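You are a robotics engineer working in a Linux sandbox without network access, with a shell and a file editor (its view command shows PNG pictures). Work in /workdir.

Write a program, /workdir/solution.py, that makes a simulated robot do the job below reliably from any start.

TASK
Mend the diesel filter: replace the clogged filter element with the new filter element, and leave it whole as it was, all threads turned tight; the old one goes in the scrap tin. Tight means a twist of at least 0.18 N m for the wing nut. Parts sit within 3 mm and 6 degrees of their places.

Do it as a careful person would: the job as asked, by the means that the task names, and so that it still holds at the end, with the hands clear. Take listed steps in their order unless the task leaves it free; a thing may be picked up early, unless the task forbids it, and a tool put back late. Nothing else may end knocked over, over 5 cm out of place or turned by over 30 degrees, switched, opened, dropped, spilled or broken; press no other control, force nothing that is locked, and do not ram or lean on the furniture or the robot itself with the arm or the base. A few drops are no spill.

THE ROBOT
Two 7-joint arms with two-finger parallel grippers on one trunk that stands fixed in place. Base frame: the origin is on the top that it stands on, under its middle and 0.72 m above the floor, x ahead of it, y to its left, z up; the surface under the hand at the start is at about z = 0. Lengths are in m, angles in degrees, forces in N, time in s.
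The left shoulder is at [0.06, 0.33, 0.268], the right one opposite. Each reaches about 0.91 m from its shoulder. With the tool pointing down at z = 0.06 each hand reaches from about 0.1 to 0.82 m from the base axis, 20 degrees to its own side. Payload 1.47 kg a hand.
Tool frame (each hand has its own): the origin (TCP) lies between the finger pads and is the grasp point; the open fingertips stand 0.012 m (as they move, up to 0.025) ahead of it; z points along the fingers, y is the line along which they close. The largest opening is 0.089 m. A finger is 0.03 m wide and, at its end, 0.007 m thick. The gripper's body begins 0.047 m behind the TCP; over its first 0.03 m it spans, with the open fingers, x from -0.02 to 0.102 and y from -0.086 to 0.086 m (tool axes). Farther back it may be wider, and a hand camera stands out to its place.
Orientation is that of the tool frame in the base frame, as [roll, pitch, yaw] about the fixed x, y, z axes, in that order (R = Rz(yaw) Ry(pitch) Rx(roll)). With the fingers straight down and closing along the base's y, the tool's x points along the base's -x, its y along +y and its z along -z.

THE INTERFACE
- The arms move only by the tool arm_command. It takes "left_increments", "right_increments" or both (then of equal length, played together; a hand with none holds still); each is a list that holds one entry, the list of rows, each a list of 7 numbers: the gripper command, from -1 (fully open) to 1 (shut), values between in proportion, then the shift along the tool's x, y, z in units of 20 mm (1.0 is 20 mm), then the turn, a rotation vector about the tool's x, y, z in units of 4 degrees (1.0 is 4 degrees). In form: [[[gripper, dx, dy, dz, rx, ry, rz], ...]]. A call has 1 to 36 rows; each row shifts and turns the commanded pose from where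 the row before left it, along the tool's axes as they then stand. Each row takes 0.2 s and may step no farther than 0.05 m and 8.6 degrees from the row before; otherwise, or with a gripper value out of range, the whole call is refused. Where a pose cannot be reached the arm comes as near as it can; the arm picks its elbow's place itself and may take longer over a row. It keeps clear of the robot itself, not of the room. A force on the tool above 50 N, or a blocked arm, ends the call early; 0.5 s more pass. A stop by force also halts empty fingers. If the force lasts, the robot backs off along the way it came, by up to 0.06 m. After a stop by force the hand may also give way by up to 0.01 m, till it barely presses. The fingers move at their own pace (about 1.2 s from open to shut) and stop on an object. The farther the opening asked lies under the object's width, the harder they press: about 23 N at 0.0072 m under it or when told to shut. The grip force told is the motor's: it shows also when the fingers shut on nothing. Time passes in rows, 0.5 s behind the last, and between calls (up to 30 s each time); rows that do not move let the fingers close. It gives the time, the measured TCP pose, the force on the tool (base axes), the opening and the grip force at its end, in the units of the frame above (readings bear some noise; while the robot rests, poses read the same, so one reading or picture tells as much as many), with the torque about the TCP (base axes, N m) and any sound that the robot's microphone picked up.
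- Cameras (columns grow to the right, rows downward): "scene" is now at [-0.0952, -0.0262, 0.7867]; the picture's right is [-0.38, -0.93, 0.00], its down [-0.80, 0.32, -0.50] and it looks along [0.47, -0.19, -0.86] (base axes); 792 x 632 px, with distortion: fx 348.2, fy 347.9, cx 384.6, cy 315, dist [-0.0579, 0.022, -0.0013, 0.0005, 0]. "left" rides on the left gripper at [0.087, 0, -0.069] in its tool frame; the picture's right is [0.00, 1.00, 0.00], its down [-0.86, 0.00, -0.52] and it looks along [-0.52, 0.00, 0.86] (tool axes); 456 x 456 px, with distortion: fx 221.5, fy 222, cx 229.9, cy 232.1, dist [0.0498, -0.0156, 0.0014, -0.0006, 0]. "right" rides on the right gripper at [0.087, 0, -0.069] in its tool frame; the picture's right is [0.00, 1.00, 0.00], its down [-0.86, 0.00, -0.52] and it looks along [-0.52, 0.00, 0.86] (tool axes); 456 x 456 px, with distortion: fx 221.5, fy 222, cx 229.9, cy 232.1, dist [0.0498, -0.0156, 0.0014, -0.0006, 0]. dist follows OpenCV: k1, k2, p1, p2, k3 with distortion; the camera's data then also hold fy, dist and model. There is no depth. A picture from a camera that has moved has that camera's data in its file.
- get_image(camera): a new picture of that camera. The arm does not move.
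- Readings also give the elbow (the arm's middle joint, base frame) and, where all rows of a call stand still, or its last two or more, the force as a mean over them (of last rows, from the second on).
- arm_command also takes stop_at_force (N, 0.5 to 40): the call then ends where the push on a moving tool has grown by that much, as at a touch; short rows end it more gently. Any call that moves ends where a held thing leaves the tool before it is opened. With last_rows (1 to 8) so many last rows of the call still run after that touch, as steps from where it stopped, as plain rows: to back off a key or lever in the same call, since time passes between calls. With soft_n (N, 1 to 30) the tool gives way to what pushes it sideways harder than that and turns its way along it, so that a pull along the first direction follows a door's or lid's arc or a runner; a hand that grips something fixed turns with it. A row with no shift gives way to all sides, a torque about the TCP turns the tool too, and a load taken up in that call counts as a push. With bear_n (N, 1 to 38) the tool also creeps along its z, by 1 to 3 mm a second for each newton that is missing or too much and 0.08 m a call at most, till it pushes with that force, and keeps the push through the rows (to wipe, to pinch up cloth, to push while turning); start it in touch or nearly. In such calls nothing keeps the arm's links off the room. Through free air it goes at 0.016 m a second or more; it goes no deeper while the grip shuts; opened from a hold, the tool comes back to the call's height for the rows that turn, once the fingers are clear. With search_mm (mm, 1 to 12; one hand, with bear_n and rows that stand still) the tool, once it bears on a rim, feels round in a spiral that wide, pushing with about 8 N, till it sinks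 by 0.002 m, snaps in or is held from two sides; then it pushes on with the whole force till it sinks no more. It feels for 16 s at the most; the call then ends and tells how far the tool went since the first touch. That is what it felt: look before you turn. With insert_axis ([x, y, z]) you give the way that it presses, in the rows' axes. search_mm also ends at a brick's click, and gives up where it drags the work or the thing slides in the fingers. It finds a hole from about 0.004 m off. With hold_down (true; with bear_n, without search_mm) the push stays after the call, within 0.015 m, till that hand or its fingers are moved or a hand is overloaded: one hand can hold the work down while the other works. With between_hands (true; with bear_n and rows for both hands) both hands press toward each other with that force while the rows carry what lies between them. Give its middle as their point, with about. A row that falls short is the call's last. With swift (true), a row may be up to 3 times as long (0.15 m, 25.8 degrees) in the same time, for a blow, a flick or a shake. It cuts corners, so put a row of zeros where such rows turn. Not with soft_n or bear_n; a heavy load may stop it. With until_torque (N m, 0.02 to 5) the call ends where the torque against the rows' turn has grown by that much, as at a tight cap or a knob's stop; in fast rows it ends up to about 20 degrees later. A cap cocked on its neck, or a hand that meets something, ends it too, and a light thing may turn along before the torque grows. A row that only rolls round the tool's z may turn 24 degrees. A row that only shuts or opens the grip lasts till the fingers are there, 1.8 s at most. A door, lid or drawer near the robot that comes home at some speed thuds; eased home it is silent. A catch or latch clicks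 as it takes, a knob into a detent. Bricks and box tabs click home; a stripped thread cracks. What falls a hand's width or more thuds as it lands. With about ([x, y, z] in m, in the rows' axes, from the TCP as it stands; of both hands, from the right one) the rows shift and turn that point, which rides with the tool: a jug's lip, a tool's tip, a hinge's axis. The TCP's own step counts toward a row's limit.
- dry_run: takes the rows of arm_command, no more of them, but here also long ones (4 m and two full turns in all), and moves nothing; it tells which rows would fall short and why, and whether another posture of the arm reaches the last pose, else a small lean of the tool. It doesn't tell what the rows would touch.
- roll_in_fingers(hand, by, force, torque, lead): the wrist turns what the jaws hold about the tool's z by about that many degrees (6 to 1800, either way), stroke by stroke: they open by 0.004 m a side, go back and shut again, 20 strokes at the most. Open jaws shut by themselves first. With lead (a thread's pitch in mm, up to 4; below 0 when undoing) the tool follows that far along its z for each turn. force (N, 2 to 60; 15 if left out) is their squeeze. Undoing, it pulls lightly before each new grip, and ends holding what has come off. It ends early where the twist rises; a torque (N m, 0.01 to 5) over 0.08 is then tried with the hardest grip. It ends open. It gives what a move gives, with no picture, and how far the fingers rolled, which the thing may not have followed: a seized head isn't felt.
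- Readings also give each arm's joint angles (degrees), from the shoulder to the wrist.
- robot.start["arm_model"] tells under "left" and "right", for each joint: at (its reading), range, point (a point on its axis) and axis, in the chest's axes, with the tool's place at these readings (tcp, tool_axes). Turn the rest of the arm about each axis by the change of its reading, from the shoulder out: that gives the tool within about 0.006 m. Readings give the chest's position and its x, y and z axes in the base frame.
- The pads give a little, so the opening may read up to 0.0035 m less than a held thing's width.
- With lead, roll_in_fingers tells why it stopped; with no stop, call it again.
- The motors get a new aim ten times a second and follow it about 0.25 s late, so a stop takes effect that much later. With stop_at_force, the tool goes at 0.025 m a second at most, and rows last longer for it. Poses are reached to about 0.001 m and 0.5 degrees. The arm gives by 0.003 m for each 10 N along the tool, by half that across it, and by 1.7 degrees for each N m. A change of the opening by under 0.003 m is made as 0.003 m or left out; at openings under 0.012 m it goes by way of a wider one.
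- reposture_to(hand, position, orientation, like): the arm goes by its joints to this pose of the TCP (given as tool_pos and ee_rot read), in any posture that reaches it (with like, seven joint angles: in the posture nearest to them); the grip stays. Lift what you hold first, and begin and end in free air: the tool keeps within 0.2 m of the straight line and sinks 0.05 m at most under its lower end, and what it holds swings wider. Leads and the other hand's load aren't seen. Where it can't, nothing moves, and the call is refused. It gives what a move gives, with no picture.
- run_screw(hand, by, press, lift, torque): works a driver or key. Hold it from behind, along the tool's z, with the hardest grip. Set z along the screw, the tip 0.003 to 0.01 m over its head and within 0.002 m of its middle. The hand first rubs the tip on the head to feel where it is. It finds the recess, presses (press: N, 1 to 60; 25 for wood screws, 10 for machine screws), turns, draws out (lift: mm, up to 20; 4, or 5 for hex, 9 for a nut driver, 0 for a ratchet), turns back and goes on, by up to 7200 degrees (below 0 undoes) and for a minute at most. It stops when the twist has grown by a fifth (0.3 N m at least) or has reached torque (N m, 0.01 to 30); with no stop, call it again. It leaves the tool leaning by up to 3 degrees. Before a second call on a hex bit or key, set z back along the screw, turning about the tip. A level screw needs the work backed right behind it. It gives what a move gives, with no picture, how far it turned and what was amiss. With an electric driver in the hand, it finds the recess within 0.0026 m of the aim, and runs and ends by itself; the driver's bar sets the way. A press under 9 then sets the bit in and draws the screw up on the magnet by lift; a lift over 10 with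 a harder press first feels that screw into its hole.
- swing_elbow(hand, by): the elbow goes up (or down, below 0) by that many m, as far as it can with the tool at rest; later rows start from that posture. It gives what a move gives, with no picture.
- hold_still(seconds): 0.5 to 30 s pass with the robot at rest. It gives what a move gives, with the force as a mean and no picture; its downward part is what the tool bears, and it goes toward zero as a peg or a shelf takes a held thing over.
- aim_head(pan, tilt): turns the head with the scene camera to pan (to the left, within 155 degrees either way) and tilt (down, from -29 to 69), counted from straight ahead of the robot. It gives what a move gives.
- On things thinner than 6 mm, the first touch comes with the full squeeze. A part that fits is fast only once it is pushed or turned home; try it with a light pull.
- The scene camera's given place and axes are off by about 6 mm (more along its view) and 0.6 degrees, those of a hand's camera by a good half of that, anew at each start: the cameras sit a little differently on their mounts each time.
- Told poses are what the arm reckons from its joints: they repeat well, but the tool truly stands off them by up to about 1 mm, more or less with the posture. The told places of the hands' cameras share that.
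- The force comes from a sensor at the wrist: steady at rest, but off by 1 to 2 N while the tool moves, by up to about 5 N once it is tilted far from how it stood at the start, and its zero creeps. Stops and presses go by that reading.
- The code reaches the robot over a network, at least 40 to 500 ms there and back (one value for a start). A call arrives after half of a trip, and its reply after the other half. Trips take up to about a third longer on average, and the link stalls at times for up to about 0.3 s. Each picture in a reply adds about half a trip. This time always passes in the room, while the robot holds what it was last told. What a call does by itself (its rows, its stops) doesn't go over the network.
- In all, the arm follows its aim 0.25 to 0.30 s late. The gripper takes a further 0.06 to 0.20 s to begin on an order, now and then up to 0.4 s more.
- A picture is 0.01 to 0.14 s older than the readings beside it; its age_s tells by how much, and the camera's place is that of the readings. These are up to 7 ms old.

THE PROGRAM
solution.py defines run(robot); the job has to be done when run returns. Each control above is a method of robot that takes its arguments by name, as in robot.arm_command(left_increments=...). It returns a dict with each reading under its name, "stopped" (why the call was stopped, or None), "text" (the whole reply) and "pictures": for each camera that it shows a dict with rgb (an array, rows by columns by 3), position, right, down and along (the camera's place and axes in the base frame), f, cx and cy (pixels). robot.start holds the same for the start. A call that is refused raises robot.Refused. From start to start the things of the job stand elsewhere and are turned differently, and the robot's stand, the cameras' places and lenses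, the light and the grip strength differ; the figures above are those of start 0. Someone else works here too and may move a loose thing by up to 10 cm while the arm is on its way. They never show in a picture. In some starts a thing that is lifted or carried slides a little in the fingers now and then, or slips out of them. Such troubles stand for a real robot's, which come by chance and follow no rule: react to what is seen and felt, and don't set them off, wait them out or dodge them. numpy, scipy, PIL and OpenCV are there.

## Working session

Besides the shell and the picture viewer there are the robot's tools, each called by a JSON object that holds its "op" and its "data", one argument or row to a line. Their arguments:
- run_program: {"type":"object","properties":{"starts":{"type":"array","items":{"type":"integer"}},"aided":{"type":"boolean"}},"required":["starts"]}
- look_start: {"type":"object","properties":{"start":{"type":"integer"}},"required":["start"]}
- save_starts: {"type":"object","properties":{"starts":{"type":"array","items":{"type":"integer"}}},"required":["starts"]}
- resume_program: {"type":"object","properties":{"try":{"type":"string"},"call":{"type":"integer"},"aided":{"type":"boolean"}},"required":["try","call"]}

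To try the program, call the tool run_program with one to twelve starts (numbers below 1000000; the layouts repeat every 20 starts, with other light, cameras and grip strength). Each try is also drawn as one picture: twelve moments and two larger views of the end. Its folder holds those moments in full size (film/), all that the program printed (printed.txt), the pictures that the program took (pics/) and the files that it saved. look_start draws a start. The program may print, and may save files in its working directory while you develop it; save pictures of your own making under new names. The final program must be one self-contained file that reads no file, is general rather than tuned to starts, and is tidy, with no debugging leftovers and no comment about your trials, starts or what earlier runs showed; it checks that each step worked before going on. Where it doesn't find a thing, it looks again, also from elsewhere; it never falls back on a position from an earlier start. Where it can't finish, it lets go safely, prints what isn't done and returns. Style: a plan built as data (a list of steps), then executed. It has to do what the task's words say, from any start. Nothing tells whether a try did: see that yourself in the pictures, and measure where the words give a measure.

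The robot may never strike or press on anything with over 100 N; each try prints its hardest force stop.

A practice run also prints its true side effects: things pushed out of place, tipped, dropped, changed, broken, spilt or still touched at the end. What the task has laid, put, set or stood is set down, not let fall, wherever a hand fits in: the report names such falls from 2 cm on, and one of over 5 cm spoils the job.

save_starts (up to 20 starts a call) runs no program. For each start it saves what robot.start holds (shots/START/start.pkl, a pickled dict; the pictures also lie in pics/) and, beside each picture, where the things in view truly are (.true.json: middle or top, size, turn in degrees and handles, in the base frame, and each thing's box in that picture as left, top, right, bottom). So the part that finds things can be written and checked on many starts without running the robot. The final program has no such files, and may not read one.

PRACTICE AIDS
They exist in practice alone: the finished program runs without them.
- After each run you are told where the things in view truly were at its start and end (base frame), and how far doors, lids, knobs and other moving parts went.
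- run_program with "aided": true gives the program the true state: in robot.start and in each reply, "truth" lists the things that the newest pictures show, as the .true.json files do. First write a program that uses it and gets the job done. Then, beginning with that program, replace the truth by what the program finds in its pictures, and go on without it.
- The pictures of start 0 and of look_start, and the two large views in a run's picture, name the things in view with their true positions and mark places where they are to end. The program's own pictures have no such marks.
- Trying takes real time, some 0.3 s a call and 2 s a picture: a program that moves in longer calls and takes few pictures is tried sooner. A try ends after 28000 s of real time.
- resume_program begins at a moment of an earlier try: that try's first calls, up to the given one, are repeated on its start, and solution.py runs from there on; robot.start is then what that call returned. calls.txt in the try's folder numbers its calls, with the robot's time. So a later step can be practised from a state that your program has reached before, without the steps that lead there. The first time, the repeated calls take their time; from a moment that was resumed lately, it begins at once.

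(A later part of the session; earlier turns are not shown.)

{"op": "run_program", "data": {
  "starts": [120,121,122,123,124,126,131,134,135,136,137,139],
  "aided": true
}}

```text
start 120: the program ran to its end; ended at 1075 s after 706 calls; force stops 0; side effects: none; picture: runs/016_start120/film.png
truly, at the start (base frame, m): new filter element middle [0.406, -0.204, 0.05], turned 57.0 degrees; filter cover middle [0.3, -0.009, 0.106], turned -90.0 degrees; copper washer middle [0.3, -0.009, 0.143], turned -90.0 degrees; wing nut middle [0.3, -0.009, 0.157], turned -90.0 degrees; scrap tin middle [0.24, -0.184, 0.033], turned -90.0 degrees; rubber seal middle [0.321, -0.309, 0.033], turned -90.0 degrees; ball joint middle [0.58, 0.247, 0.014], turned 122.0 degrees; small nut middle [0.492, 0.226, 0.007], turned -50.0 degrees; thick short bolt middle [0.452, 0.219, 0.011], turned 67.0 degrees; rubber seal middle [0.263, -0.309, 0.033], turned -90.0 degrees; rubber seal middle [0.379, -0.309, 0.033], turned -90.0 degrees; ball stud middle [0.544, 0.262, 0.016], turned to -0.0 degrees (shut 0.0, open 22.0); small nut middle [0.476, 0.237, 0.007], turned -30.0 degrees; flat washer middle [0.503, 0.243, 0.005], turned -90.0 degrees; parts tray middle [0.618, 0.216, 0.014], turned -51.0 degrees; thin short bolt middle [0.478, 0.255, 0.009], turned 105.0 degrees
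truly, at the end (base frame, m): new filter element middle [0.406, -0.204, 0.05], turned 57.0 degrees; filter cover middle [0.3, -0.009, 0.106], turned -90.0 degrees; copper washer middle [0.3, -0.009, 0.143], turned -90.0 degrees; wing nut middle [0.397, -0.007, 0.027], turned 90.0 degrees; scrap tin middle [0.24, -0.184, 0.033], turned -90.0 degrees; filter body middle [0.3, -0.009, 0.084], turned -90.0 degrees; filter board middle [0.3, -0.084, 0.008], turned -90.0 degrees; rubber seal middle [0.321, -0.309, 0.033], turned -90.0 degrees; rubber seal middle [0.263, -0.309, 0.033], turned -90.0 degrees; rubber seal middle [0.379, -0.309, 0.033], turned -90.0 degrees; rubber seal middle [0.205, -0.309, 0.033], turned -90.0 degrees; wash basin middle [0.551, 0.7, 0.169], turned -90.0 degrees; dust ring middle [0.321, -0.389, 0.033], turned -90.0 degrees; emery paper middle [0.489, 0.728, 0.114], its own corners [[0.482, 0.699, 0.104], [0.519, 0.732, 0.104], [0.494, 0.758, 0.104], [0.456, 0.725, 0.11]], 85% lying open; dust ring middle [0.263, -0.389, 0.033], turned -90.0 degrees; dust ring middle [0.379, -0.389, 0.033], turned -90.0 degrees
truly, parts that move: ball stud turns from 0 (shut) to 22 (open) degrees: -0 at the start, -0 to -0 on the way, -0 at the end
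218:DROP nut 11 17 | 226:wing nut has slipped out of hand | 417:wing nut will not stand | 547:wing nut will not stand | 674:wing nut will not stand | 805:wing nut will not stand | 934:wing nut will not stand | 1066:wing nut will not stand | 1075:Not done: undo wing nut and set it aside; set copper washer aside; set t=1075

start 121: the program ran to its end; ended at 788 s after 488 calls; force stops 0; side effects: none; picture: runs/016_start121/film.png
truly, at the start (base frame, m): new filter element middle [0.514, -0.031, 0.025], turned -86.0 degrees; filter cover middle [0.3, 0.141, 0.106], turned -90.0 degrees; copper washer middle [0.3, 0.141, 0.143], turned -90.0 degrees; wing nut middle [0.3, 0.141, 0.157], turned -90.0 degrees; scrap tin middle [0.143, -0.044, 0.028], turned 94.0 degrees; thick short bolt middle [0.452, 0.369, 0.011], turned 67.0 degrees; thin short bolt middle [0.478, 0.405, 0.009], turned 105.0 degrees; small nut middle [0.476, 0.387, 0.007], turned -30.0 degrees; big nut middle [0.469, 0.421, 0.009], turned -70.0 degrees; small nut middle [0.492, 0.376, 0.007], turned -50.0 degrees; big nut middle [0.495, 0.427, 0.009], turned -90.0 degrees; flat washer middle [0.503, 0.393, 0.005], turned -90.0 degrees; filter body middle [0.3, 0.141, 0.084], turned -90.0 degrees; ball stud middle [0.544, 0.412, 0.016], turned to -0.0 degrees (shut 0.0, open 22.0); ball joint middle [0.58, 0.397, 0.014], turned 122.0 degrees; rubber seal middle [0.379, -0.159, 0.033], turned -90.0 degrees
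truly, at the end (base frame, m): new filter element middle [0.3, 0.142, 0.07], turned 45.0 degrees; filter cover middle [0.3, 0.142, 0.106], turned -90.0 degrees; copper washer middle [0.299, 0.141, 0.142], turned -90.0 degrees; wing nut middle [0.3, 0.141, 0.157], turned -105.0 degrees; clogged filter element middle [0.111, -0.042, 0.046], turned 92.0 degrees; scrap tin middle [0.114, -0.041, 0.025], turned 90.0 degrees; filter body middle [0.3, 0.141, 0.084], turned -90.0 degrees; filter board middle [0.3, 0.066, 0.008], turned -90.0 degrees; rubber seal middle [0.321, -0.159, 0.033], turned -90.0 degrees; rubber seal middle [0.263, -0.159, 0.033], turned -90.0 degrees; rubber seal middle [0.379, -0.159, 0.033], turned -90.0 degrees; rubber seal middle [0.205, -0.159, 0.033], turned -90.0 degrees; dust ring middle [0.321, -0.239, 0.033], turned -90.0 degrees; dust ring middle [0.263, -0.239, 0.033], turned -90.0 degrees; dust ring middle [0.379, -0.239, 0.033], turned -90.0 degrees; dust ring middle [0.205, -0.239, 0.033], turned -90.0 degrees
truly, parts that move: ball stud turns from 0 (shut) to 22 (open) degrees: -0 at the start, -0 to -0 on the way, -0 at the end
312:DROP cover 5 6 | 318:filter cover has slipped out of hand | 381:DROP plate 4 5 | 387:pressure plate has slipped out of hand | 764:The wing nut is turned tight with 0.28 N m. | 788:The filter is mended. t=788

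start 122: the program ran to its end; ended at 1247 s after 765 calls; force stops 0; side effects: none; picture: runs/016_start122/film.png
truly, at the start (base frame, m): new filter element middle [0.514, -0.126, 0.035], turned 54.0 degrees; filter cover middle [0.35, 0.041, 0.106], turned -90.0 degrees; copper washer middle [0.35, 0.041, 0.143], turned -90.0 degrees; wing nut middle [0.35, 0.041, 0.157], turned -90.0 degrees; scrap tin middle [0.257, -0.121, 0.033], turned 126.0 degrees; rubber seal middle [0.371, -0.259, 0.033], turned -90.0 degrees; filter body middle [0.35, 0.041, 0.084], turned -90.0 degrees; rubber seal middle [0.313, -0.259, 0.033], turned -90.0 degrees; rubber seal middle [0.429, -0.259, 0.033], turned -90.0 degrees; rubber seal middle [0.255, -0.259, 0.033], turned -90.0 degrees; filter board middle [0.35, -0.034, 0.008], turned -90.0 degrees; dust ring middle [0.371, -0.339, 0.033], turned -90.0 degrees; dust ring middle [0.313, -0.339, 0.033], turned -90.0 degrees; dust ring middle [0.429, -0.339, 0.033], turned -90.0 degrees; thick short bolt middle [0.502, 0.269, 0.011], turned 67.0 degrees; dust ring middle [0.255, -0.339, 0.033], turned -90.0 degrees
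truly, at the end (base frame, m): new filter element middle [0.35, 0.041, 0.07], turned 38.0 degrees; filter cover middle [0.351, 0.041, 0.106], turned -88.0 degrees; copper washer middle [0.351, 0.041, 0.142], turned -90.0 degrees; wing nut middle [0.35, 0.041, 0.157], turned -103.0 degrees; clogged filter element middle [0.258, -0.121, 0.054], turned -99.0 degrees; scrap tin middle [0.257, -0.121, 0.033], turned 126.0 degrees; filter body middle [0.35, 0.041, 0.084], turned -90.0 degrees; filter board middle [0.35, -0.034, 0.008], turned -90.0 degrees; rubber seal middle [0.371, -0.259, 0.033], turned -90.0 degrees; rubber seal middle [0.313, -0.259, 0.033], turned -90.0 degrees; rubber seal middle [0.429, -0.259, 0.033], turned -90.0 degrees; rubber seal middle [0.255, -0.259, 0.033], turned -90.0 degrees; dust ring middle [0.371, -0.339, 0.033], turned -90.0 degrees; dust ring middle [0.313, -0.339, 0.033], turned -90.0 degrees; dust ring middle [0.429, -0.339, 0.033], turned -90.0 degrees; dust ring middle [0.255, -0.339, 0.033], turned -90.0 degrees
truly, parts that move: ball stud turns from 0 (shut) to 22 (open) degrees: -0 at the start, -0 to -0 on the way, -0 at the end
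382:right arm did not get there: stopped in row 7 (right hand): held thing | 458:there is no way to get at new filter element | 501:there is no way to get at new filter element | 691:DROP cover 1 7 | 696:filter cover has slipped out of hand | 877:DROP nut 3 17 | 883:wing nut has slipped out of hand | 1219:The wing nut is turned tight with 0.27 N m. | 1246:The filter is mended. t=1246

start 123: the program ran to its end; ended at 770 s after 485 calls; force stops 0; side effects: none; picture: runs/016_start123/film.png
truly, at the start (base frame, m): new filter element middle [0.564, -0.033, 0.026], turned -104.0 degrees; filter cover middle [0.35, 0.141, 0.106], turned -90.0 degrees; copper washer middle [0.35, 0.141, 0.143], turned -90.0 degrees; wing nut middle [0.35, 0.141, 0.157], turned -90.0 degrees; scrap tin middle [0.251, -0.037, 0.033], turned 30.0 degrees; filter body middle [0.35, 0.141, 0.084], turned -90.0 degrees; rubber seal middle [0.371, -0.159, 0.033], turned -90.0 degrees; rubber seal middle [0.429, -0.159, 0.033], turned -90.0 degrees; rubber seal middle [0.313, -0.159, 0.033], turned -90.0 degrees; thick short bolt middle [0.502, 0.369, 0.011], turned 67.0 degrees; rubber seal middle [0.255, -0.159, 0.033], turned -90.0 degrees; dust ring middle [0.371, -0.239, 0.033], turned -90.0 degrees; dust ring middle [0.429, -0.239, 0.033], turned -90.0 degrees; dust ring middle [0.313, -0.239, 0.033], turned -90.0 degrees; small nut middle [0.526, 0.387, 0.007], turned -30.0 degrees; thin short bolt middle [0.528, 0.405, 0.009], turned 105.0 degrees
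truly, at the end (base frame, m): new filter element middle [0.35, 0.14, 0.07], turned -6.0 degrees; filter cover middle [0.349, 0.14, 0.106], turned -90.0 degrees; copper washer middle [0.348, 0.14, 0.142], turned -90.0 degrees; wing nut middle [0.349, 0.14, 0.157], turned -105.0 degrees; clogged filter element middle [0.251, -0.037, 0.054], turned -105.0 degrees; scrap tin middle [0.251, -0.037, 0.033], turned 30.0 degrees; filter body middle [0.349, 0.14, 0.084], turned -90.0 degrees; filter board middle [0.35, 0.066, 0.008], turned -90.0 degrees; rubber seal middle [0.371, -0.159, 0.033], turned -90.0 degrees; rubber seal middle [0.313, -0.159, 0.033], turned -90.0 degrees; rubber seal middle [0.429, -0.159, 0.033], turned -90.0 degrees; rubber seal middle [0.255, -0.159, 0.033], turned -90.0 degrees; dust ring middle [0.371, -0.239, 0.033], turned -90.0 degrees; dust ring middle [0.313, -0.239, 0.033], turned -90.0 degrees; dust ring middle [0.429, -0.239, 0.033], turned -90.0 degrees; dust ring middle [0.255, -0.239, 0.033], turned -90.0 degrees
truly, parts that move: ball stud turns from 0 (shut) to 22 (open) degrees: -0 at the start, -0 to -0 on the way, -0 at the end
104:right arm did not get there: stopped in row 8 (right hand): held thing | 333:DROP washer 3 5 | 338:copper washer has slipped out of hand | 744:The wing nut is turned tight with 0.27 N m. | 770:The filter is mended. t=770

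start 124: the program ran to its end; ended at 1824 s after 1072 calls; force stops 0; side effects: none; picture: runs/016_start124/film.png
truly, at the start (base frame, m): new filter element middle [0.558, 0.027, 0.025], turned 84.0 degrees; filter cover middle [0.35, 0.191, 0.106], turned -90.0 degrees; copper washer middle [0.35, 0.191, 0.143], turned -90.0 degrees; wing nut middle [0.35, 0.191, 0.157], turned -90.0 degrees; scrap tin middle [0.305, 0.016, 0.033], turned -107.0 degrees; rubber seal middle [0.429, -0.109, 0.033], turned -90.0 degrees; rubber seal middle [0.371, -0.109, 0.033], turned -90.0 degrees; rubber seal middle [0.313, -0.109, 0.033], turned -90.0 degrees; dust ring middle [0.429, -0.189, 0.033], turned -90.0 degrees; dust ring middle [0.371, -0.189, 0.033], turned -90.0 degrees; filter board middle [0.35, 0.116, 0.008], turned -90.0 degrees; rubber seal middle [0.255, -0.109, 0.033], turned -90.0 degrees; dust ring middle [0.313, -0.189, 0.033], turned -90.0 degrees; filter body middle [0.35, 0.191, 0.084], turned -90.0 degrees; thick short bolt middle [0.502, 0.419, 0.011], turned 67.0 degrees; pebble middle [0.654, -0.116, 0.004], turned -71.0 degrees
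truly, at the end (base frame, m): new filter element middle [0.442, 0.106, 0.05], turned 94.0 degrees; pressure plate middle [0.253, 0.123, 0.022], turned -180.0 degrees; filter cover middle [0.431, 0.006, 0.05], turned -90.0 degrees; copper washer middle [0.255, 0.19, 0.018], turned -90.0 degrees; wing nut middle [0.447, 0.205, 0.027], turned 45.0 degrees; clogged filter element middle [0.434, 0.251, 0.05], turned 150.0 degrees; scrap tin middle [0.301, 0.006, 0.033], turned -105.0 degrees; filter body middle [0.35, 0.191, 0.084], turned -90.0 degrees; filter board middle [0.35, 0.116, 0.008], turned -90.0 degrees; rubber seal middle [0.371, -0.109, 0.033], turned -90.0 degrees; rubber seal middle [0.313, -0.109, 0.033], turned -90.0 degrees; rubber seal middle [0.429, -0.109, 0.033], turned -90.0 degrees; rubber seal middle [0.255, -0.109, 0.033], turned -90.0 degrees; dust ring middle [0.371, -0.189, 0.033], turned -90.0 degrees; dust ring middle [0.313, -0.189, 0.033], turned -90.0 degrees; dust ring middle [0.429, -0.189, 0.033], turned -90.0 degrees
truly, parts that move: ball stud turns from 0 (shut) to 22 (open) degrees: -0 at the start, -0 to -0 on the way, -0 at the end
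142:right arm did not get there: out of reach | 481:DROP old 2 8 | 487:clogged filter element has slipped out of hand | 763:clogged filter element is not to be found | 973:clogged filter element is not to be found | 1191:clogged filter element is not to be found | 1399:clogged filter element is not to be found | 1606:clogged filter element is not to be found | 1809:clogged filter element is not to be found | 1824:Not done: put clogged element in scrap tin; fit new element; fit press t=1824

start 126: the program ran to its end; ended at 915 s after 532 calls; force stops 0; side effects: none; picture: runs/016_start126/film.png
truly, at the start (base frame, m): new filter element middle [0.561, -0.078, 0.025], turned -84.0 degrees; filter cover middle [0.35, 0.091, 0.106], turned -90.0 degrees; copper washer middle [0.35, 0.091, 0.143], turned -90.0 degrees; wing nut middle [0.35, 0.091, 0.157], turned -90.0 degrees; scrap tin middle [0.266, -0.086, 0.033], turned 28.0 degrees; rubber seal middle [0.371, -0.209, 0.033], turned -90.0 degrees; rubber seal middle [0.429, -0.209, 0.033], turned -90.0 degrees; rubber seal middle [0.313, -0.209, 0.033], turned -90.0 degrees; filter body middle [0.35, 0.091, 0.084], turned -90.0 degrees; filter board middle [0.35, 0.016, 0.008], turned -90.0 degrees; rubber seal middle [0.255, -0.209, 0.033], turned -90.0 degrees; thick short bolt middle [0.502, 0.319, 0.011], turned 67.0 degrees; dust ring middle [0.371, -0.289, 0.033], turned -90.0 degrees; dust ring middle [0.429, -0.289, 0.033], turned -90.0 degrees; dust ring middle [0.313, -0.289, 0.033], turned -90.0 degrees; small nut middle [0.526, 0.337, 0.007], turned -30.0 degrees
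truly, at the end (base frame, m): new filter element middle [0.348, 0.09, 0.07], turned -151.0 degrees; filter cover middle [0.349, 0.089, 0.106], turned -83.0 degrees; copper washer middle [0.348, 0.09, 0.142], turned -91.0 degrees; wing nut middle [0.348, 0.089, 0.157], turned -105.0 degrees; clogged filter element middle [0.266, -0.086, 0.054], turned -108.0 degrees; scrap tin middle [0.266, -0.086, 0.033], turned 28.0 degrees; filter body middle [0.348, 0.089, 0.084], turned -90.0 degrees; filter board middle [0.35, 0.016, 0.008], turned -90.0 degrees; rubber seal middle [0.313, -0.209, 0.033], turned -90.0 degrees; rubber seal middle [0.371, -0.209, 0.033], turned -90.0 degrees; rubber seal middle [0.255, -0.209, 0.033], turned -90.0 degrees; rubber seal middle [0.429, -0.209, 0.033], turned -90.0 degrees; dust ring middle [0.313, -0.289, 0.033], turned -90.0 degrees; dust ring middle [0.371, -0.289, 0.033], turned -90.0 degrees; dust ring middle [0.255, -0.289, 0.033], turned -90.0 degrees; dust ring middle [0.429, -0.289, 0.033], turned -90.0 degrees
truly, parts that move: ball stud turns from 0 (shut) to 22 (open) degrees: -0 at the start, -0 to -0 on the way, -0 at the end
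526:DROP cover 5 7 | 532:filter cover has slipped out of hand | 653:filter cover is not where it was | 888:The wing nut is turned tight with 0.29 N m. | 915:The filter is mended. t=915

start 131: the program ran to its end; ended at 778 s after 466 calls; force stops 0; side effects: none; picture: runs/016_start131/film.png
truly, at the start (base frame, m): new filter element middle [0.392, -0.115, 0.05], turned -61.0 degrees; filter cover middle [0.3, 0.041, 0.106], turned -90.0 degrees; copper washer middle [0.3, 0.041, 0.143], turned -90.0 degrees; wing nut middle [0.3, 0.041, 0.157], turned -90.0 degrees; scrap tin middle [0.24, -0.134, 0.033], turned -90.0 degrees; filter body middle [0.3, 0.041, 0.084], turned -90.0 degrees; thick short bolt middle [0.452, 0.269, 0.011], turned 67.0 degrees; small nut middle [0.476, 0.287, 0.007], turned -30.0 degrees; small nut middle [0.492, 0.276, 0.007], turned -50.0 degrees; thin short bolt middle [0.478, 0.305, 0.009], turned 105.0 degrees; rubber seal middle [0.379, -0.259, 0.033], turned -90.0 degrees; rubber seal middle [0.321, -0.259, 0.033], turned -90.0 degrees; big nut middle [0.469, 0.321, 0.009], turned -70.0 degrees; flat washer middle [0.503, 0.293, 0.005], turned -90.0 degrees; rubber seal middle [0.263, -0.259, 0.033], turned -90.0 degrees; big nut middle [0.495, 0.327, 0.009], turned -90.0 degrees
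truly, at the end (base frame, m): new filter element middle [0.301, 0.04, 0.07], turned -61.0 degrees; filter cover middle [0.301, 0.039, 0.106], turned -17.0 degrees; copper washer middle [0.3, 0.04, 0.142], turned -71.0 degrees; wing nut middle [0.3, 0.039, 0.157], turned -107.0 degrees; clogged filter element middle [0.24, -0.134, 0.054], turned -90.0 degrees; scrap tin middle [0.24, -0.134, 0.033], turned -90.0 degrees; filter body middle [0.3, 0.039, 0.084], turned -90.0 degrees; filter board middle [0.3, -0.034, 0.008], turned -90.0 degrees; rubber seal middle [0.321, -0.259, 0.033], turned -90.0 degrees; rubber seal middle [0.263, -0.259, 0.033], turned -90.0 degrees; rubber seal middle [0.379, -0.259, 0.033], turned -90.0 degrees; rubber seal middle [0.205, -0.259, 0.033], turned -90.0 degrees; dust ring middle [0.321, -0.339, 0.033], turned -90.0 degrees; dust ring middle [0.263, -0.339, 0.033], turned -90.0 degrees; dust ring middle [0.379, -0.339, 0.033], turned -90.0 degrees; dust ring middle [0.205, -0.339, 0.033], turned -90.0 degrees
truly, parts that move: ball stud turns from 0 (shut) to 22 (open) degrees: -0 at the start, -0 to -0 on the way, -0 at the end
214:DROP nut 0 6 | 218:wing nut has slipped out of hand | 327:DROP cover 0 6 | 332:filter cover has slipped out of hand | 750:The wing nut is turned tight with 0.28 N m. | 778:The filter is mended. t=778

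start 134: the program ran to its end; ended at 1303 s after 745 calls; force stops 0; side effects: none; picture: runs/016_start134/film.png
truly, at the start (base frame, m): new filter element middle [0.549, -0.015, 0.025], turned 95.0 degrees; filter cover middle [0.35, 0.091, 0.106], turned -90.0 degrees; copper washer middle [0.35, 0.091, 0.143], turned -90.0 degrees; wing nut middle [0.35, 0.091, 0.157], turned -90.0 degrees; scrap tin middle [0.298, -0.092, 0.033], turned -79.0 degrees; filter board middle [0.35, 0.016, 0.008], turned -90.0 degrees; rubber seal middle [0.371, -0.209, 0.033], turned -90.0 degrees; rubber seal middle [0.429, -0.209, 0.033], turned -90.0 degrees; filter body middle [0.35, 0.091, 0.084], turned -90.0 degrees; rubber seal middle [0.313, -0.209, 0.033], turned -90.0 degrees; rubber seal middle [0.255, -0.209, 0.033], turned -90.0 degrees; dust ring middle [0.371, -0.289, 0.033], turned -90.0 degrees; dust ring middle [0.429, -0.289, 0.033], turned -90.0 degrees; dust ring middle [0.313, -0.289, 0.033], turned -90.0 degrees; dust ring middle [0.255, -0.289, 0.033], turned -90.0 degrees; thick short bolt middle [0.502, 0.319, 0.011], turned 67.0 degrees
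truly, at the end (base frame, m): new filter element middle [0.38, 0.093, 0.112], turned 41.0 degrees; pressure plate middle [0.461, -0.124, 0.022], turned -90.0 degrees; filter cover middle [0.418, -0.044, 0.05], turned -90.0 degrees; copper washer middle [0.256, 0.029, 0.018], turned -90.0 degrees; wing nut middle [0.255, 0.106, 0.027], turned 135.0 degrees; clogged filter element middle [0.298, -0.092, 0.054], turned -79.0 degrees; scrap tin middle [0.298, -0.092, 0.033], turned -79.0 degrees; filter body middle [0.35, 0.091, 0.084], turned -90.0 degrees; filter board middle [0.35, 0.016, 0.008], turned -90.0 degrees; rubber seal middle [0.371, -0.209, 0.033], turned -90.0 degrees; rubber seal middle [0.313, -0.209, 0.033], turned -90.0 degrees; rubber seal middle [0.429, -0.209, 0.033], turned -90.0 degrees; rubber seal middle [0.255, -0.209, 0.033], turned -90.0 degrees; dust ring middle [0.371, -0.289, 0.033], turned -90.0 degrees; dust ring middle [0.313, -0.289, 0.033], turned -90.0 degrees; dust ring middle [0.429, -0.289, 0.033], turned -90.0 degrees
truly, parts that move: ball stud turns from 0 (shut) to 22 (open) degrees: -0 at the start, -0 to -0 on the way, -0 at the end
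124:DROP new 2 14 | 130:new filter element has slipped out of hand | 537:DROP new 4 8 | 544:new filter element has slipped out of hand | 675:new filter element is not to be found | 804:new filter element is not to be found | 918:right arm did not get there: out of reach | 1046:new filter element is not to be found | 1162:right arm did not get there: out of reach | 1295:new filter element is not to be found | 1303:Not done: fit new element; fit pressure plate; fit cover; fit copper w t=1303

start 135: the program ran to its end; ended at 841 s after 491 calls; force stops 0; side effects: none; picture: runs/016_start135/film.png
truly, at the start (base frame, m): new filter element middle [0.388, -0.13, 0.05], turned 4.0 degrees; filter cover middle [0.3, 0.091, 0.106], turned -90.0 degrees; copper washer middle [0.3, 0.091, 0.143], turned -90.0 degrees; wing nut middle [0.3, 0.091, 0.157], turned -90.0 degrees; scrap tin middle [0.146, -0.094, 0.029], turned -104.0 degrees; filter body middle [0.3, 0.091, 0.084], turned -90.0 degrees; thick short bolt middle [0.452, 0.319, 0.011], turned 67.0 degrees; filter board middle [0.3, 0.016, 0.008], turned -90.0 degrees; rubber seal middle [0.379, -0.209, 0.033], turned -90.0 degrees; rubber seal middle [0.321, -0.209, 0.033], turned -90.0 degrees; rubber seal middle [0.263, -0.209, 0.033], turned -90.0 degrees; small nut middle [0.476, 0.337, 0.007], turned -30.0 degrees; small nut middle [0.492, 0.326, 0.007], turned -50.0 degrees; thin short bolt middle [0.478, 0.355, 0.009], turned 105.0 degrees; dust ring middle [0.379, -0.289, 0.033], turned -90.0 degrees; dust ring middle [0.321, -0.289, 0.033], turned -90.0 degrees
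truly, at the end (base frame, m): new filter element middle [0.3, 0.091, 0.07], turned 4.0 degrees; filter cover middle [0.301, 0.091, 0.106], turned 90.0 degrees; copper washer middle [0.3, 0.091, 0.142], turned -89.0 degrees; wing nut middle [0.3, 0.091, 0.157], turned -105.0 degrees; clogged filter element middle [0.121, -0.085, 0.046], turned -93.0 degrees; scrap tin middle [0.144, -0.094, 0.029], turned -103.0 degrees; filter body middle [0.3, 0.091, 0.084], turned -90.0 degrees; filter board middle [0.3, 0.016, 0.008], turned -90.0 degrees; rubber seal middle [0.321, -0.209, 0.033], turned -90.0 degrees; rubber seal middle [0.263, -0.209, 0.033], turned -90.0 degrees; rubber seal middle [0.379, -0.209, 0.033], turned -90.0 degrees; rubber seal middle [0.205, -0.209, 0.033], turned -90.0 degrees; dust ring middle [0.321, -0.289, 0.033], turned -90.0 degrees; dust ring middle [0.263, -0.289, 0.033], turned -90.0 degrees; dust ring middle [0.379, -0.289, 0.033], turned -90.0 degrees; dust ring middle [0.205, -0.289, 0.033], turned -90.0 degrees
248:DROP washer 3 4 | 254:copper washer has slipped out of hand | 505:DROP cover 3 6 | 510:filter cover has slipped out of hand | 813:The wing nut is turned tight with 0.25 N m. | 841:The filter is mended. t=841

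start 136: the program ran to its end; ended at 912 s after 579 calls; force stops 0; side effects: none; picture: runs/016_start136/film.png
truly, at the start (base frame, m): new filter element middle [0.499, -0.116, 0.025], turned -87.0 degrees; filter cover middle [0.3, 0.091, 0.106], turned -90.0 degrees; copper washer middle [0.3, 0.091, 0.143], turned -90.0 degrees; wing nut middle [0.3, 0.091, 0.157], turned -90.0 degrees; scrap tin middle [0.21, -0.095, 0.033], turned -81.0 degrees; rubber seal middle [0.379, -0.209, 0.033], turned -90.0 degrees; rubber seal middle [0.321, -0.209, 0.033], turned -90.0 degrees; rubber seal middle [0.263, -0.209, 0.033], turned -90.0 degrees; dust ring middle [0.379, -0.289, 0.033], turned -90.0 degrees; dust ring middle [0.321, -0.289, 0.033], turned -90.0 degrees; filter body middle [0.3, 0.091, 0.084], turned -90.0 degrees; rubber seal middle [0.205, -0.209, 0.033], turned -90.0 degrees; dust ring middle [0.263, -0.289, 0.033], turned -90.0 degrees; filter board middle [0.3, 0.016, 0.008], turned -90.0 degrees; dust ring middle [0.205, -0.289, 0.033], turned -90.0 degrees; thick short bolt middle [0.452, 0.319, 0.011], turned 67.0 degrees
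truly, at the end (base frame, m): new filter element middle [0.3, 0.092, 0.07], turned 0.0 degrees; filter cover middle [0.3, 0.092, 0.106], turned -60.0 degrees; copper washer middle [0.3, 0.092, 0.142], turned -78.0 degrees; wing nut middle [0.3, 0.091, 0.157], turned -105.0 degrees; clogged filter element middle [0.21, -0.095, 0.054], turned 42.0 degrees; scrap tin middle [0.21, -0.095, 0.033], turned -81.0 degrees; filter body middle [0.3, 0.091, 0.084], turned -90.0 degrees; filter board middle [0.3, 0.016, 0.008], turned -90.0 degrees; rubber seal middle [0.321, -0.209, 0.033], turned -90.0 degrees; rubber seal middle [0.263, -0.209, 0.033], turned -90.0 degrees; rubber seal middle [0.379, -0.209, 0.033], turned -90.0 degrees; rubber seal middle [0.205, -0.209, 0.033], turned -90.0 degrees; dust ring middle [0.321, -0.289, 0.033], turned -90.0 degrees; dust ring middle [0.263, -0.289, 0.033], turned -90.0 degrees; dust ring middle [0.379, -0.289, 0.033], turned -90.0 degrees; dust ring middle [0.205, -0.289, 0.033], turned -90.0 degrees
truly, parts that move: ball stud turns from 0 (shut) to 22 (open) degrees: -0 at the start, -0 to -0 on the way, -0 at the end
289:DROP washer 0 5 | 294:copper washer has slipped out of hand | 353:DROP cover 4 7 | 359:filter cover has slipped out of hand | 523:FAULT tin | 523:scrap tin is not where it was | 886:The wing nut is turned tight with 0.28 N m. | 912:The filter is mended. t=912

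start 137: the program ran to its end; ended at 1429 s after 812 calls; force stops 0; side effects: none; picture: runs/016_start137/film.png
truly, at the start (base frame, m): new filter element middle [0.544, -0.063, 0.025], turned 86.0 degrees; filter cover middle [0.35, 0.141, 0.106], turned -90.0 degrees; copper washer middle [0.35, 0.141, 0.143], turned -90.0 degrees; wing nut middle [0.35, 0.141, 0.157], turned -90.0 degrees; scrap tin middle [0.29, -0.034, 0.033], turned -90.0 degrees; filter body middle [0.35, 0.141, 0.084], turned -90.0 degrees; thick short bolt middle [0.502, 0.369, 0.011], turned 67.0 degrees; small nut middle [0.526, 0.387, 0.007], turned -30.0 degrees; thin short bolt middle [0.528, 0.405, 0.009], turned 105.0 degrees; big nut middle [0.519, 0.421, 0.009], turned -70.0 degrees; small nut middle [0.542, 0.376, 0.007], turned -50.0 degrees; rubber seal middle [0.371, -0.159, 0.033], turned -90.0 degrees; rubber seal middle [0.429, -0.159, 0.033], turned -90.0 degrees; flat washer middle [0.553, 0.393, 0.005], turned -90.0 degrees; big nut middle [0.545, 0.427, 0.009], turned -90.0 degrees; rubber seal middle [0.313, -0.159, 0.033], turned -90.0 degrees
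truly, at the end (base frame, m): new filter element middle [0.38, 0.148, 0.112], turned 74.0 degrees; pressure plate middle [0.461, -0.073, 0.022], turned -90.0 degrees; filter cover middle [0.419, 0.006, 0.05], turned -88.0 degrees; copper washer middle [0.257, 0.091, 0.018], turned -90.0 degrees; wing nut middle [0.254, 0.157, 0.027], turned 135.0 degrees; clogged filter element middle [0.289, -0.033, 0.054], turned -90.0 degrees; scrap tin middle [0.29, -0.034, 0.033], turned -90.0 degrees; filter body middle [0.35, 0.141, 0.084], turned -90.0 degrees; filter board middle [0.35, 0.066, 0.008], turned -90.0 degrees; rubber seal middle [0.371, -0.159, 0.033], turned -90.0 degrees; rubber seal middle [0.313, -0.159, 0.033], turned -90.0 degrees; rubber seal middle [0.429, -0.159, 0.033], turned -90.0 degrees; rubber seal middle [0.255, -0.159, 0.033], turned -90.0 degrees; dust ring middle [0.371, -0.239, 0.033], turned -90.0 degrees; dust ring middle [0.313, -0.239, 0.033], turned -90.0 degrees; dust ring middle [0.429, -0.239, 0.033], turned -90.0 degrees
truly, parts that move: ball stud turns from 0 (shut) to 22 (open) degrees: -0 at the start, -0 to -0 on the way, -0 at the end
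116:DROP new 0 13 | 122:new filter element has slipped out of hand | 515:DROP new 5 8 | 522:new filter element has slipped out of hand | 679:new filter element is not to be found | 832:new filter element is not to be found | 990:new filter element is not to be found | 1146:new filter element is not to be found | 1274:new filter element is not to be found | 1410:new filter element is not to be found | 1429:Not done: fit new element; fit pressure plate; fit cover; fit copper w t=1429

start 139: the program ran to its end; ended at 898 s after 538 calls; force stops 0; side effects: none; picture: runs/016_start139/film.png
truly, at the start (base frame, m): new filter element middle [0.413, -0.087, 0.05], turned 157.0 degrees; filter cover middle [0.3, 0.091, 0.106], turned -90.0 degrees; copper washer middle [0.3, 0.091, 0.143], turned -90.0 degrees; wing nut middle [0.3, 0.091, 0.157], turned -90.0 degrees; scrap tin middle [0.227, -0.076, 0.033], turned -152.0 degrees; rubber seal middle [0.379, -0.209, 0.033], turned -90.0 degrees; rubber seal middle [0.321, -0.209, 0.033], turned -90.0 degrees; filter board middle [0.3, 0.016, 0.008], turned -90.0 degrees; rubber seal middle [0.263, -0.209, 0.033], turned -90.0 degrees; filter body middle [0.3, 0.091, 0.084], turned -90.0 degrees; dust ring middle [0.379, -0.289, 0.033], turned -90.0 degrees; dust ring middle [0.321, -0.289, 0.033], turned -90.0 degrees; rubber seal middle [0.205, -0.209, 0.033], turned -90.0 degrees; dust ring middle [0.263, -0.289, 0.033], turned -90.0 degrees; dust ring middle [0.205, -0.289, 0.033], turned -90.0 degrees; pebble middle [0.605, -0.216, 0.004], turned -71.0 degrees
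truly, at the end (base frame, m): new filter element middle [0.3, 0.09, 0.07], turned 157.0 degrees; filter cover middle [0.3, 0.09, 0.106], turned -90.0 degrees; copper washer middle [0.3, 0.09, 0.142], turned -90.0 degrees; wing nut middle [0.3, 0.09, 0.157], turned -103.0 degrees; clogged filter element middle [0.228, -0.076, 0.044], turned 29.0 degrees; scrap tin middle [0.227, -0.076, 0.033], turned -152.0 degrees; filter body middle [0.3, 0.09, 0.084], turned -90.0 degrees; filter board middle [0.3, 0.016, 0.008], turned -90.0 degrees; rubber seal middle [0.321, -0.209, 0.033], turned -90.0 degrees; rubber seal middle [0.263, -0.209, 0.033], turned -90.0 degrees; rubber seal middle [0.379, -0.209, 0.033], turned -90.0 degrees; rubber seal middle [0.205, -0.209, 0.033], turned -90.0 degrees; dust ring middle [0.321, -0.289, 0.033], turned -90.0 degrees; dust ring middle [0.263, -0.289, 0.033], turned -90.0 degrees; dust ring middle [0.379, -0.289, 0.033], turned -90.0 degrees; dust ring middle [0.205, -0.289, 0.033], turned -90.0 degrees
truly, parts that move: ball stud turns from 0 (shut) to 22 (open) degrees: -0 at the start, -0 to -0 on the way, -0 at the end
350:FAULT tin | 350:scrap tin is not where it was | 368:DROP old 3 12 | 375:clogged filter element has slipped out of hand | 450:fingers did not get round clogged filter element | 605:pressure plate is not where it was | 870:The wing nut is turned tight with 0.26 N m. | 898:The filter is mended. t=898
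```

```bash
cd /workdir; cat > lg.sh <<'E'
#!/bin/bash
# lg.sh run from to : log lines between sim times
awk -v a=$2 -v b=$3 '{t=substr($1,2)+0} t>=a && t<=b' /workdir/runs/*$1/log.txt | grep -v "reckon\|${4:-dry \|felt\|twist}" | cut -c1-${W:-200}
E
chmod +x lg.sh; ./lg.sh 016_start120 215 345; echo ======; ./lg.sh 016_start124 100 175 xxx; echo; ./lg.sh 016_start124 480 765
```

```text
[216]   thread False (300.1 -8.9 195.6) tare 0.1 pulls [0.3, -0.4, -0.3, -0.5]
[217]  set_down nut (396.6 4.9 53.0) y-135 l0 w20
[218] DROP nut 11 17
[222]   #115 heard: thud [0.3797, 0.0024, 0.2061] [-0.1, -0.1, -0.1] w 0.0338
[226] Trouble: the wing nut has slipped out of the hand
[235]   REPOSTURE [  4.3 -31.1  29.9 121.2  15.1  86.2 -60.2]
[237]   regrouped; truth {'nut': ([0.367, 0.002, 0.027], 0)}
[249]   places nut ['(300.1 -8.9)', '(364.0 4.0)', '(620.0 -132.0)', '(622.0 -202.0)', '(0.0 -18.0)'] [0.367, 0.002, 0.027]
[259]   inspect p24 False (300.1 -8.9 153.0) nut e=0.53 c=-0.29 x=66 at (285.4 2.6 116.2) tilt 82 | true d=(-81.6 0.6 89.2) tilt 0
[286]   inspect p27 True (364.0 4.0 18.6) nut e=0.66 c=-0.46 x=771 at (366.9 1.8 27.0) tilt 3 | true d=(-0.1 -0.2 -0.0) tilt 0
[286]  grasp nut (375.0 1.3 43.0) y-183 l0 w65
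[302]   sighted p28 True nut e=0.65 c=-0.41 x=453 at (366.4 1.9 26.8) tilt 0 | true d=(-0.6 -0.1 -0.2) tilt 0
[307]   sighted p29 True nut e=0.62 c=-0.36 x=563 at (366.2 1.8 26.8) tilt 0 | true d=(-0.8 -0.2 -0.2) tilt 0
[310]   grasped nut (374.3 1.3 43.0) y-184 l0 w0 w 0.0486
[312]  set_down nut (404.5 -7.0 43.0) y-180 l0 w65
[319]   #170 stopped in row 10 (right hand): TOUCH [0.4041, -0.0067, 0.0431] [0.1, 0.0, 0.4] w 0.0486
[322]   sighted p30 True nut e=0.64 c=-0.55 x=450 at (395.9 -7.4 26.8) tilt 0 | true d=(-0.1 -0.4 -0.2) tilt 0
[322]  grasp nut (395.9 -7.4 43.0) y-180 l0 w65
[328]   sighted p31 True nut e=0.62 c=-0.55 x=477 at (396.3 -7.0 26.8) tilt 0 | true d=(0.3 -0.0 -0.2) tilt 0
[332]   sighted p32 True nut e=0.61 c=-0.50 x=576 at (395.8 -7.2 26.8) tilt 0 | true d=(-0.2 -0.2 -0.2) tilt 0
[335]   grasped nut (396.3 -7.0 43.0) y-178 l0 w0 w 0.0486
[336]  set_down nut (396.5 -7.0 43.0) y-180 l0 w65
[344]   #188 stopped in row 10 (right hand): TOUCH [0.3966, -0.0068, 0.0437] [0.3, 0.0, 0.2] w 0.0486
======
[112]   sighted p16 True new e=0.63 c=0.82 x=463 at (559.4 27.1 25.3) tilt 87 | true d=(1.4 0.1 0.3) tilt 90
[118]     felt 0.0 (0.3 0.5 -0.4) [ 0.02  0.2  -0.08] [-0.4 -0.5 -2.7]
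[118]   sighted p17 True new e=0.54 c=0.81 x=574 at (559.1 27.1 25.2) tilt 87 | true d=(1.1 0.1 0.2) tilt 90
[121]   grasped new (530.7 30.2 30.1) y-186 l50 w0 w 0.0499
[122]  set_down new (446.5 100.6 80.1) y-225 l-40 w68
[134]   #75 stopped in row 12 (right hand): TOUCH [0.4466, 0.1014, 0.0774] [-0.6, 0.0, 2.3] w 0.0499
[134]     felt 9.3 (0.2 0.8 0.0) [-0.03  0.06  0.05] [-0.6  0.   2.3]
[142]   #80 right hand out of reach, approached as far as the arm can: row 7 (row 7: joint 3 at its end (1 is at the shoulder); short by 0.005 m and 8.0 degrees) [0.4129, 0.1033, 0.3489] [-0.3, -0.3, 
[142] Trouble: the right arm did not get there: out of reach
[149]   REPOSTURE [-94.3 -11.8 146.3  84.5   6.6  85.4 -37.8]
[152]   regrouped; truth {}
[152]  grasp new (443.1 104.0 60.2) y-237 l0 w69
[163]   sighted p18 True new e=0.61 c=0.23 x=721 at (444.4 104.3 51.3) tilt 177 | true d=(1.4 -0.7 1.3) tilt 180
[169]     felt -0.0 (0.1 0.1 0.0) [-0.01 -0.14 -0.01] [-0.4 -0.1  0.2]
[169]   sighted p19 True new e=0.60 c=0.05 x=741 at (442.7 105.6 51.2) tilt 177 | true d=(-0.3 0.6 1.2) tilt 180
[172]   grasped new (444.4 104.3 60.2) y-229 l0 w0 w 0.0509
[174]  set_down new (444.7 103.4 60.0) y-225 l-5 w69

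[481] DROP old 2 8
[483]   #250 heard: thud [0.3215, 0.0811, 0.2426] [-0.3, -0.1, 0.0] w 0.0824
[487] Trouble: the clogged filter element has slipped out of the hand
[499]   REPOSTURE [  3.4  21.1  67.4  83.4 -19.7  88.3 -20. ]
[501]   regrouped; truth {'old': ([0.316, 0.09, 0.057], 46)}
[516]   inspect p37 True (305.8 16.2 32.7) tin e=0.69 c=0.22 x=3066 at (301.5 6.1 32.9) tilt 1 | true d=(0.5 0.1 -0.1) tilt 0
[537]   places old ['(316.0 94.0)', '(350.1 191.3)', '(524.0 28.0)', '(278.0 -36.0)', '(372.0 -52.0)', '(470.0 330.0)'] [0.316, 0.09, 0.057]
[550]   inspect p43 True (316.0 94.0 39.5) old e=0.69 c=0.68 x=1532 at (316.3 90.0 57.3) tilt 46 | true d=(0.3 -0.0 0.3) tilt 46
[550]  grasp old (318.4 93.9 68.5) y-119 l20 w68
[566]   sighted p44 True old e=0.68 c=0.84 x=591 at (316.0 89.6 57.3) tilt 46 | true d=(0.0 -0.4 0.3) tilt 46
[572]   sighted p45 True old e=0.72 c=0.58 x=394 at (315.8 89.7 57.3) tilt 46 | true d=(-0.2 -0.3 0.3) tilt 46
[576]   grasped old (318.2 93.5 68.5) y-119 l20 w0 w 0.0499
[577]  set_down old (441.0 243.3 55.2) y-225 l-25 w68
[588]   #313 stopped in row 10 (right hand): TOUCH [0.4416, 0.2437, 0.0555] [-0.1, 0.0, 1.5] w 0.0499
[593]   #316 right hand out of reach, approached as far as the arm can: row 7 (row 7: the arm is stretched; short by 0.019 m and 0.0 degrees) [0.4394, 0.2432, 0.3008] [-0.2, 0.3, 0.8] w 0.0616
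[593]   REPOSTURE [ 40.   58.1  34.1  24.5  -4.1  96.  102.6]
[597]   inspect p45 False (433.2 251.2 50.4) old e=0.72 c=0.58 x=394 at (315.8 89.7 57.3) tilt 46 | true d=(-118.2 -161.3 7.3) tilt 0
[610]   places old ['(432.0 244.0)', '(350.1 191.3)', '(522.0 28.0)', '(376.0 12.0)', '(372.0 -52.0)', '(278.0 -50.0)'] [0.434, 0.251, 0.05]
[610]   inspect p48 False (432.0 244.0 39.5) old e=0.72 c=0.58 x=394 at (315.8 89.7 57.3) tilt 46 | true d=(-118.2 -161.3 7.3) tilt 0
[623]   inspect p51 False (350.1 191.3 153.1) old e=0.43 c=0.20 x=1252 at (350.8 191.0 87.8) tilt 9 | true d=(-83.2 -60.0 37.8) tilt 0
[652]   inspect p54 False (522.0 28.0 39.5) old e=0.32 c=-0.16 x=1224 at (526.3 30.8 35.3) tilt 76 | true d=(92.3 -220.2 -14.7) tilt 0
[673]   inspect p57 False (376.0 12.0 39.5) old e=0.34 c=-0.31 x=648 at (388.9 7.2 23.2) tilt 47 | true d=(-45.1 -243.8 -26.8) tilt 0
[695]   inspect p60 False (372.0 -52.0 39.5) old e=0.31 c=-0.12 x=1184 at (362.9 -44.2 51.4) tilt 89 | true d=(-71.1 -295.2 1.4) tilt 0
[714]   inspect p63 False (278.0 -50.0 39.5) old e=0.31 c=0.04 x=1129 at (269.9 -44.0 42.1) tilt 90 | true d=(-164.1 -295.0 -7.9) tilt 0
[729]   places old ['(274.0 -52.0)', '(110.0 152.0)', '(90.0 24.0)'] [0.434, 0.251, 0.05]
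[744]   inspect p68 False (274.0 -52.0 39.5) old e=0.36 c=-0.12 x=894 at (291.4 -15.8 35.8) tilt 60 | true d=(-142.6 -266.8 -14.2) tilt 0
[744]   inspect p68 False (110.0 152.0 39.5) old e=0.36 c=-0.12 x=894 at (291.4 -15.8 35.8) tilt 60 | true d=(-142.6 -266.8 -14.2) tilt 0
[763]   inspect p71 False (90.0 24.0 39.5) old e=0.34 c=-0.09 x=1497 at (55.0 1.8 67.1) tilt 63 | true d=(-379.0 -249.2 17.1) tilt 0
[763] Trouble: the clogged filter element is not to be found
```

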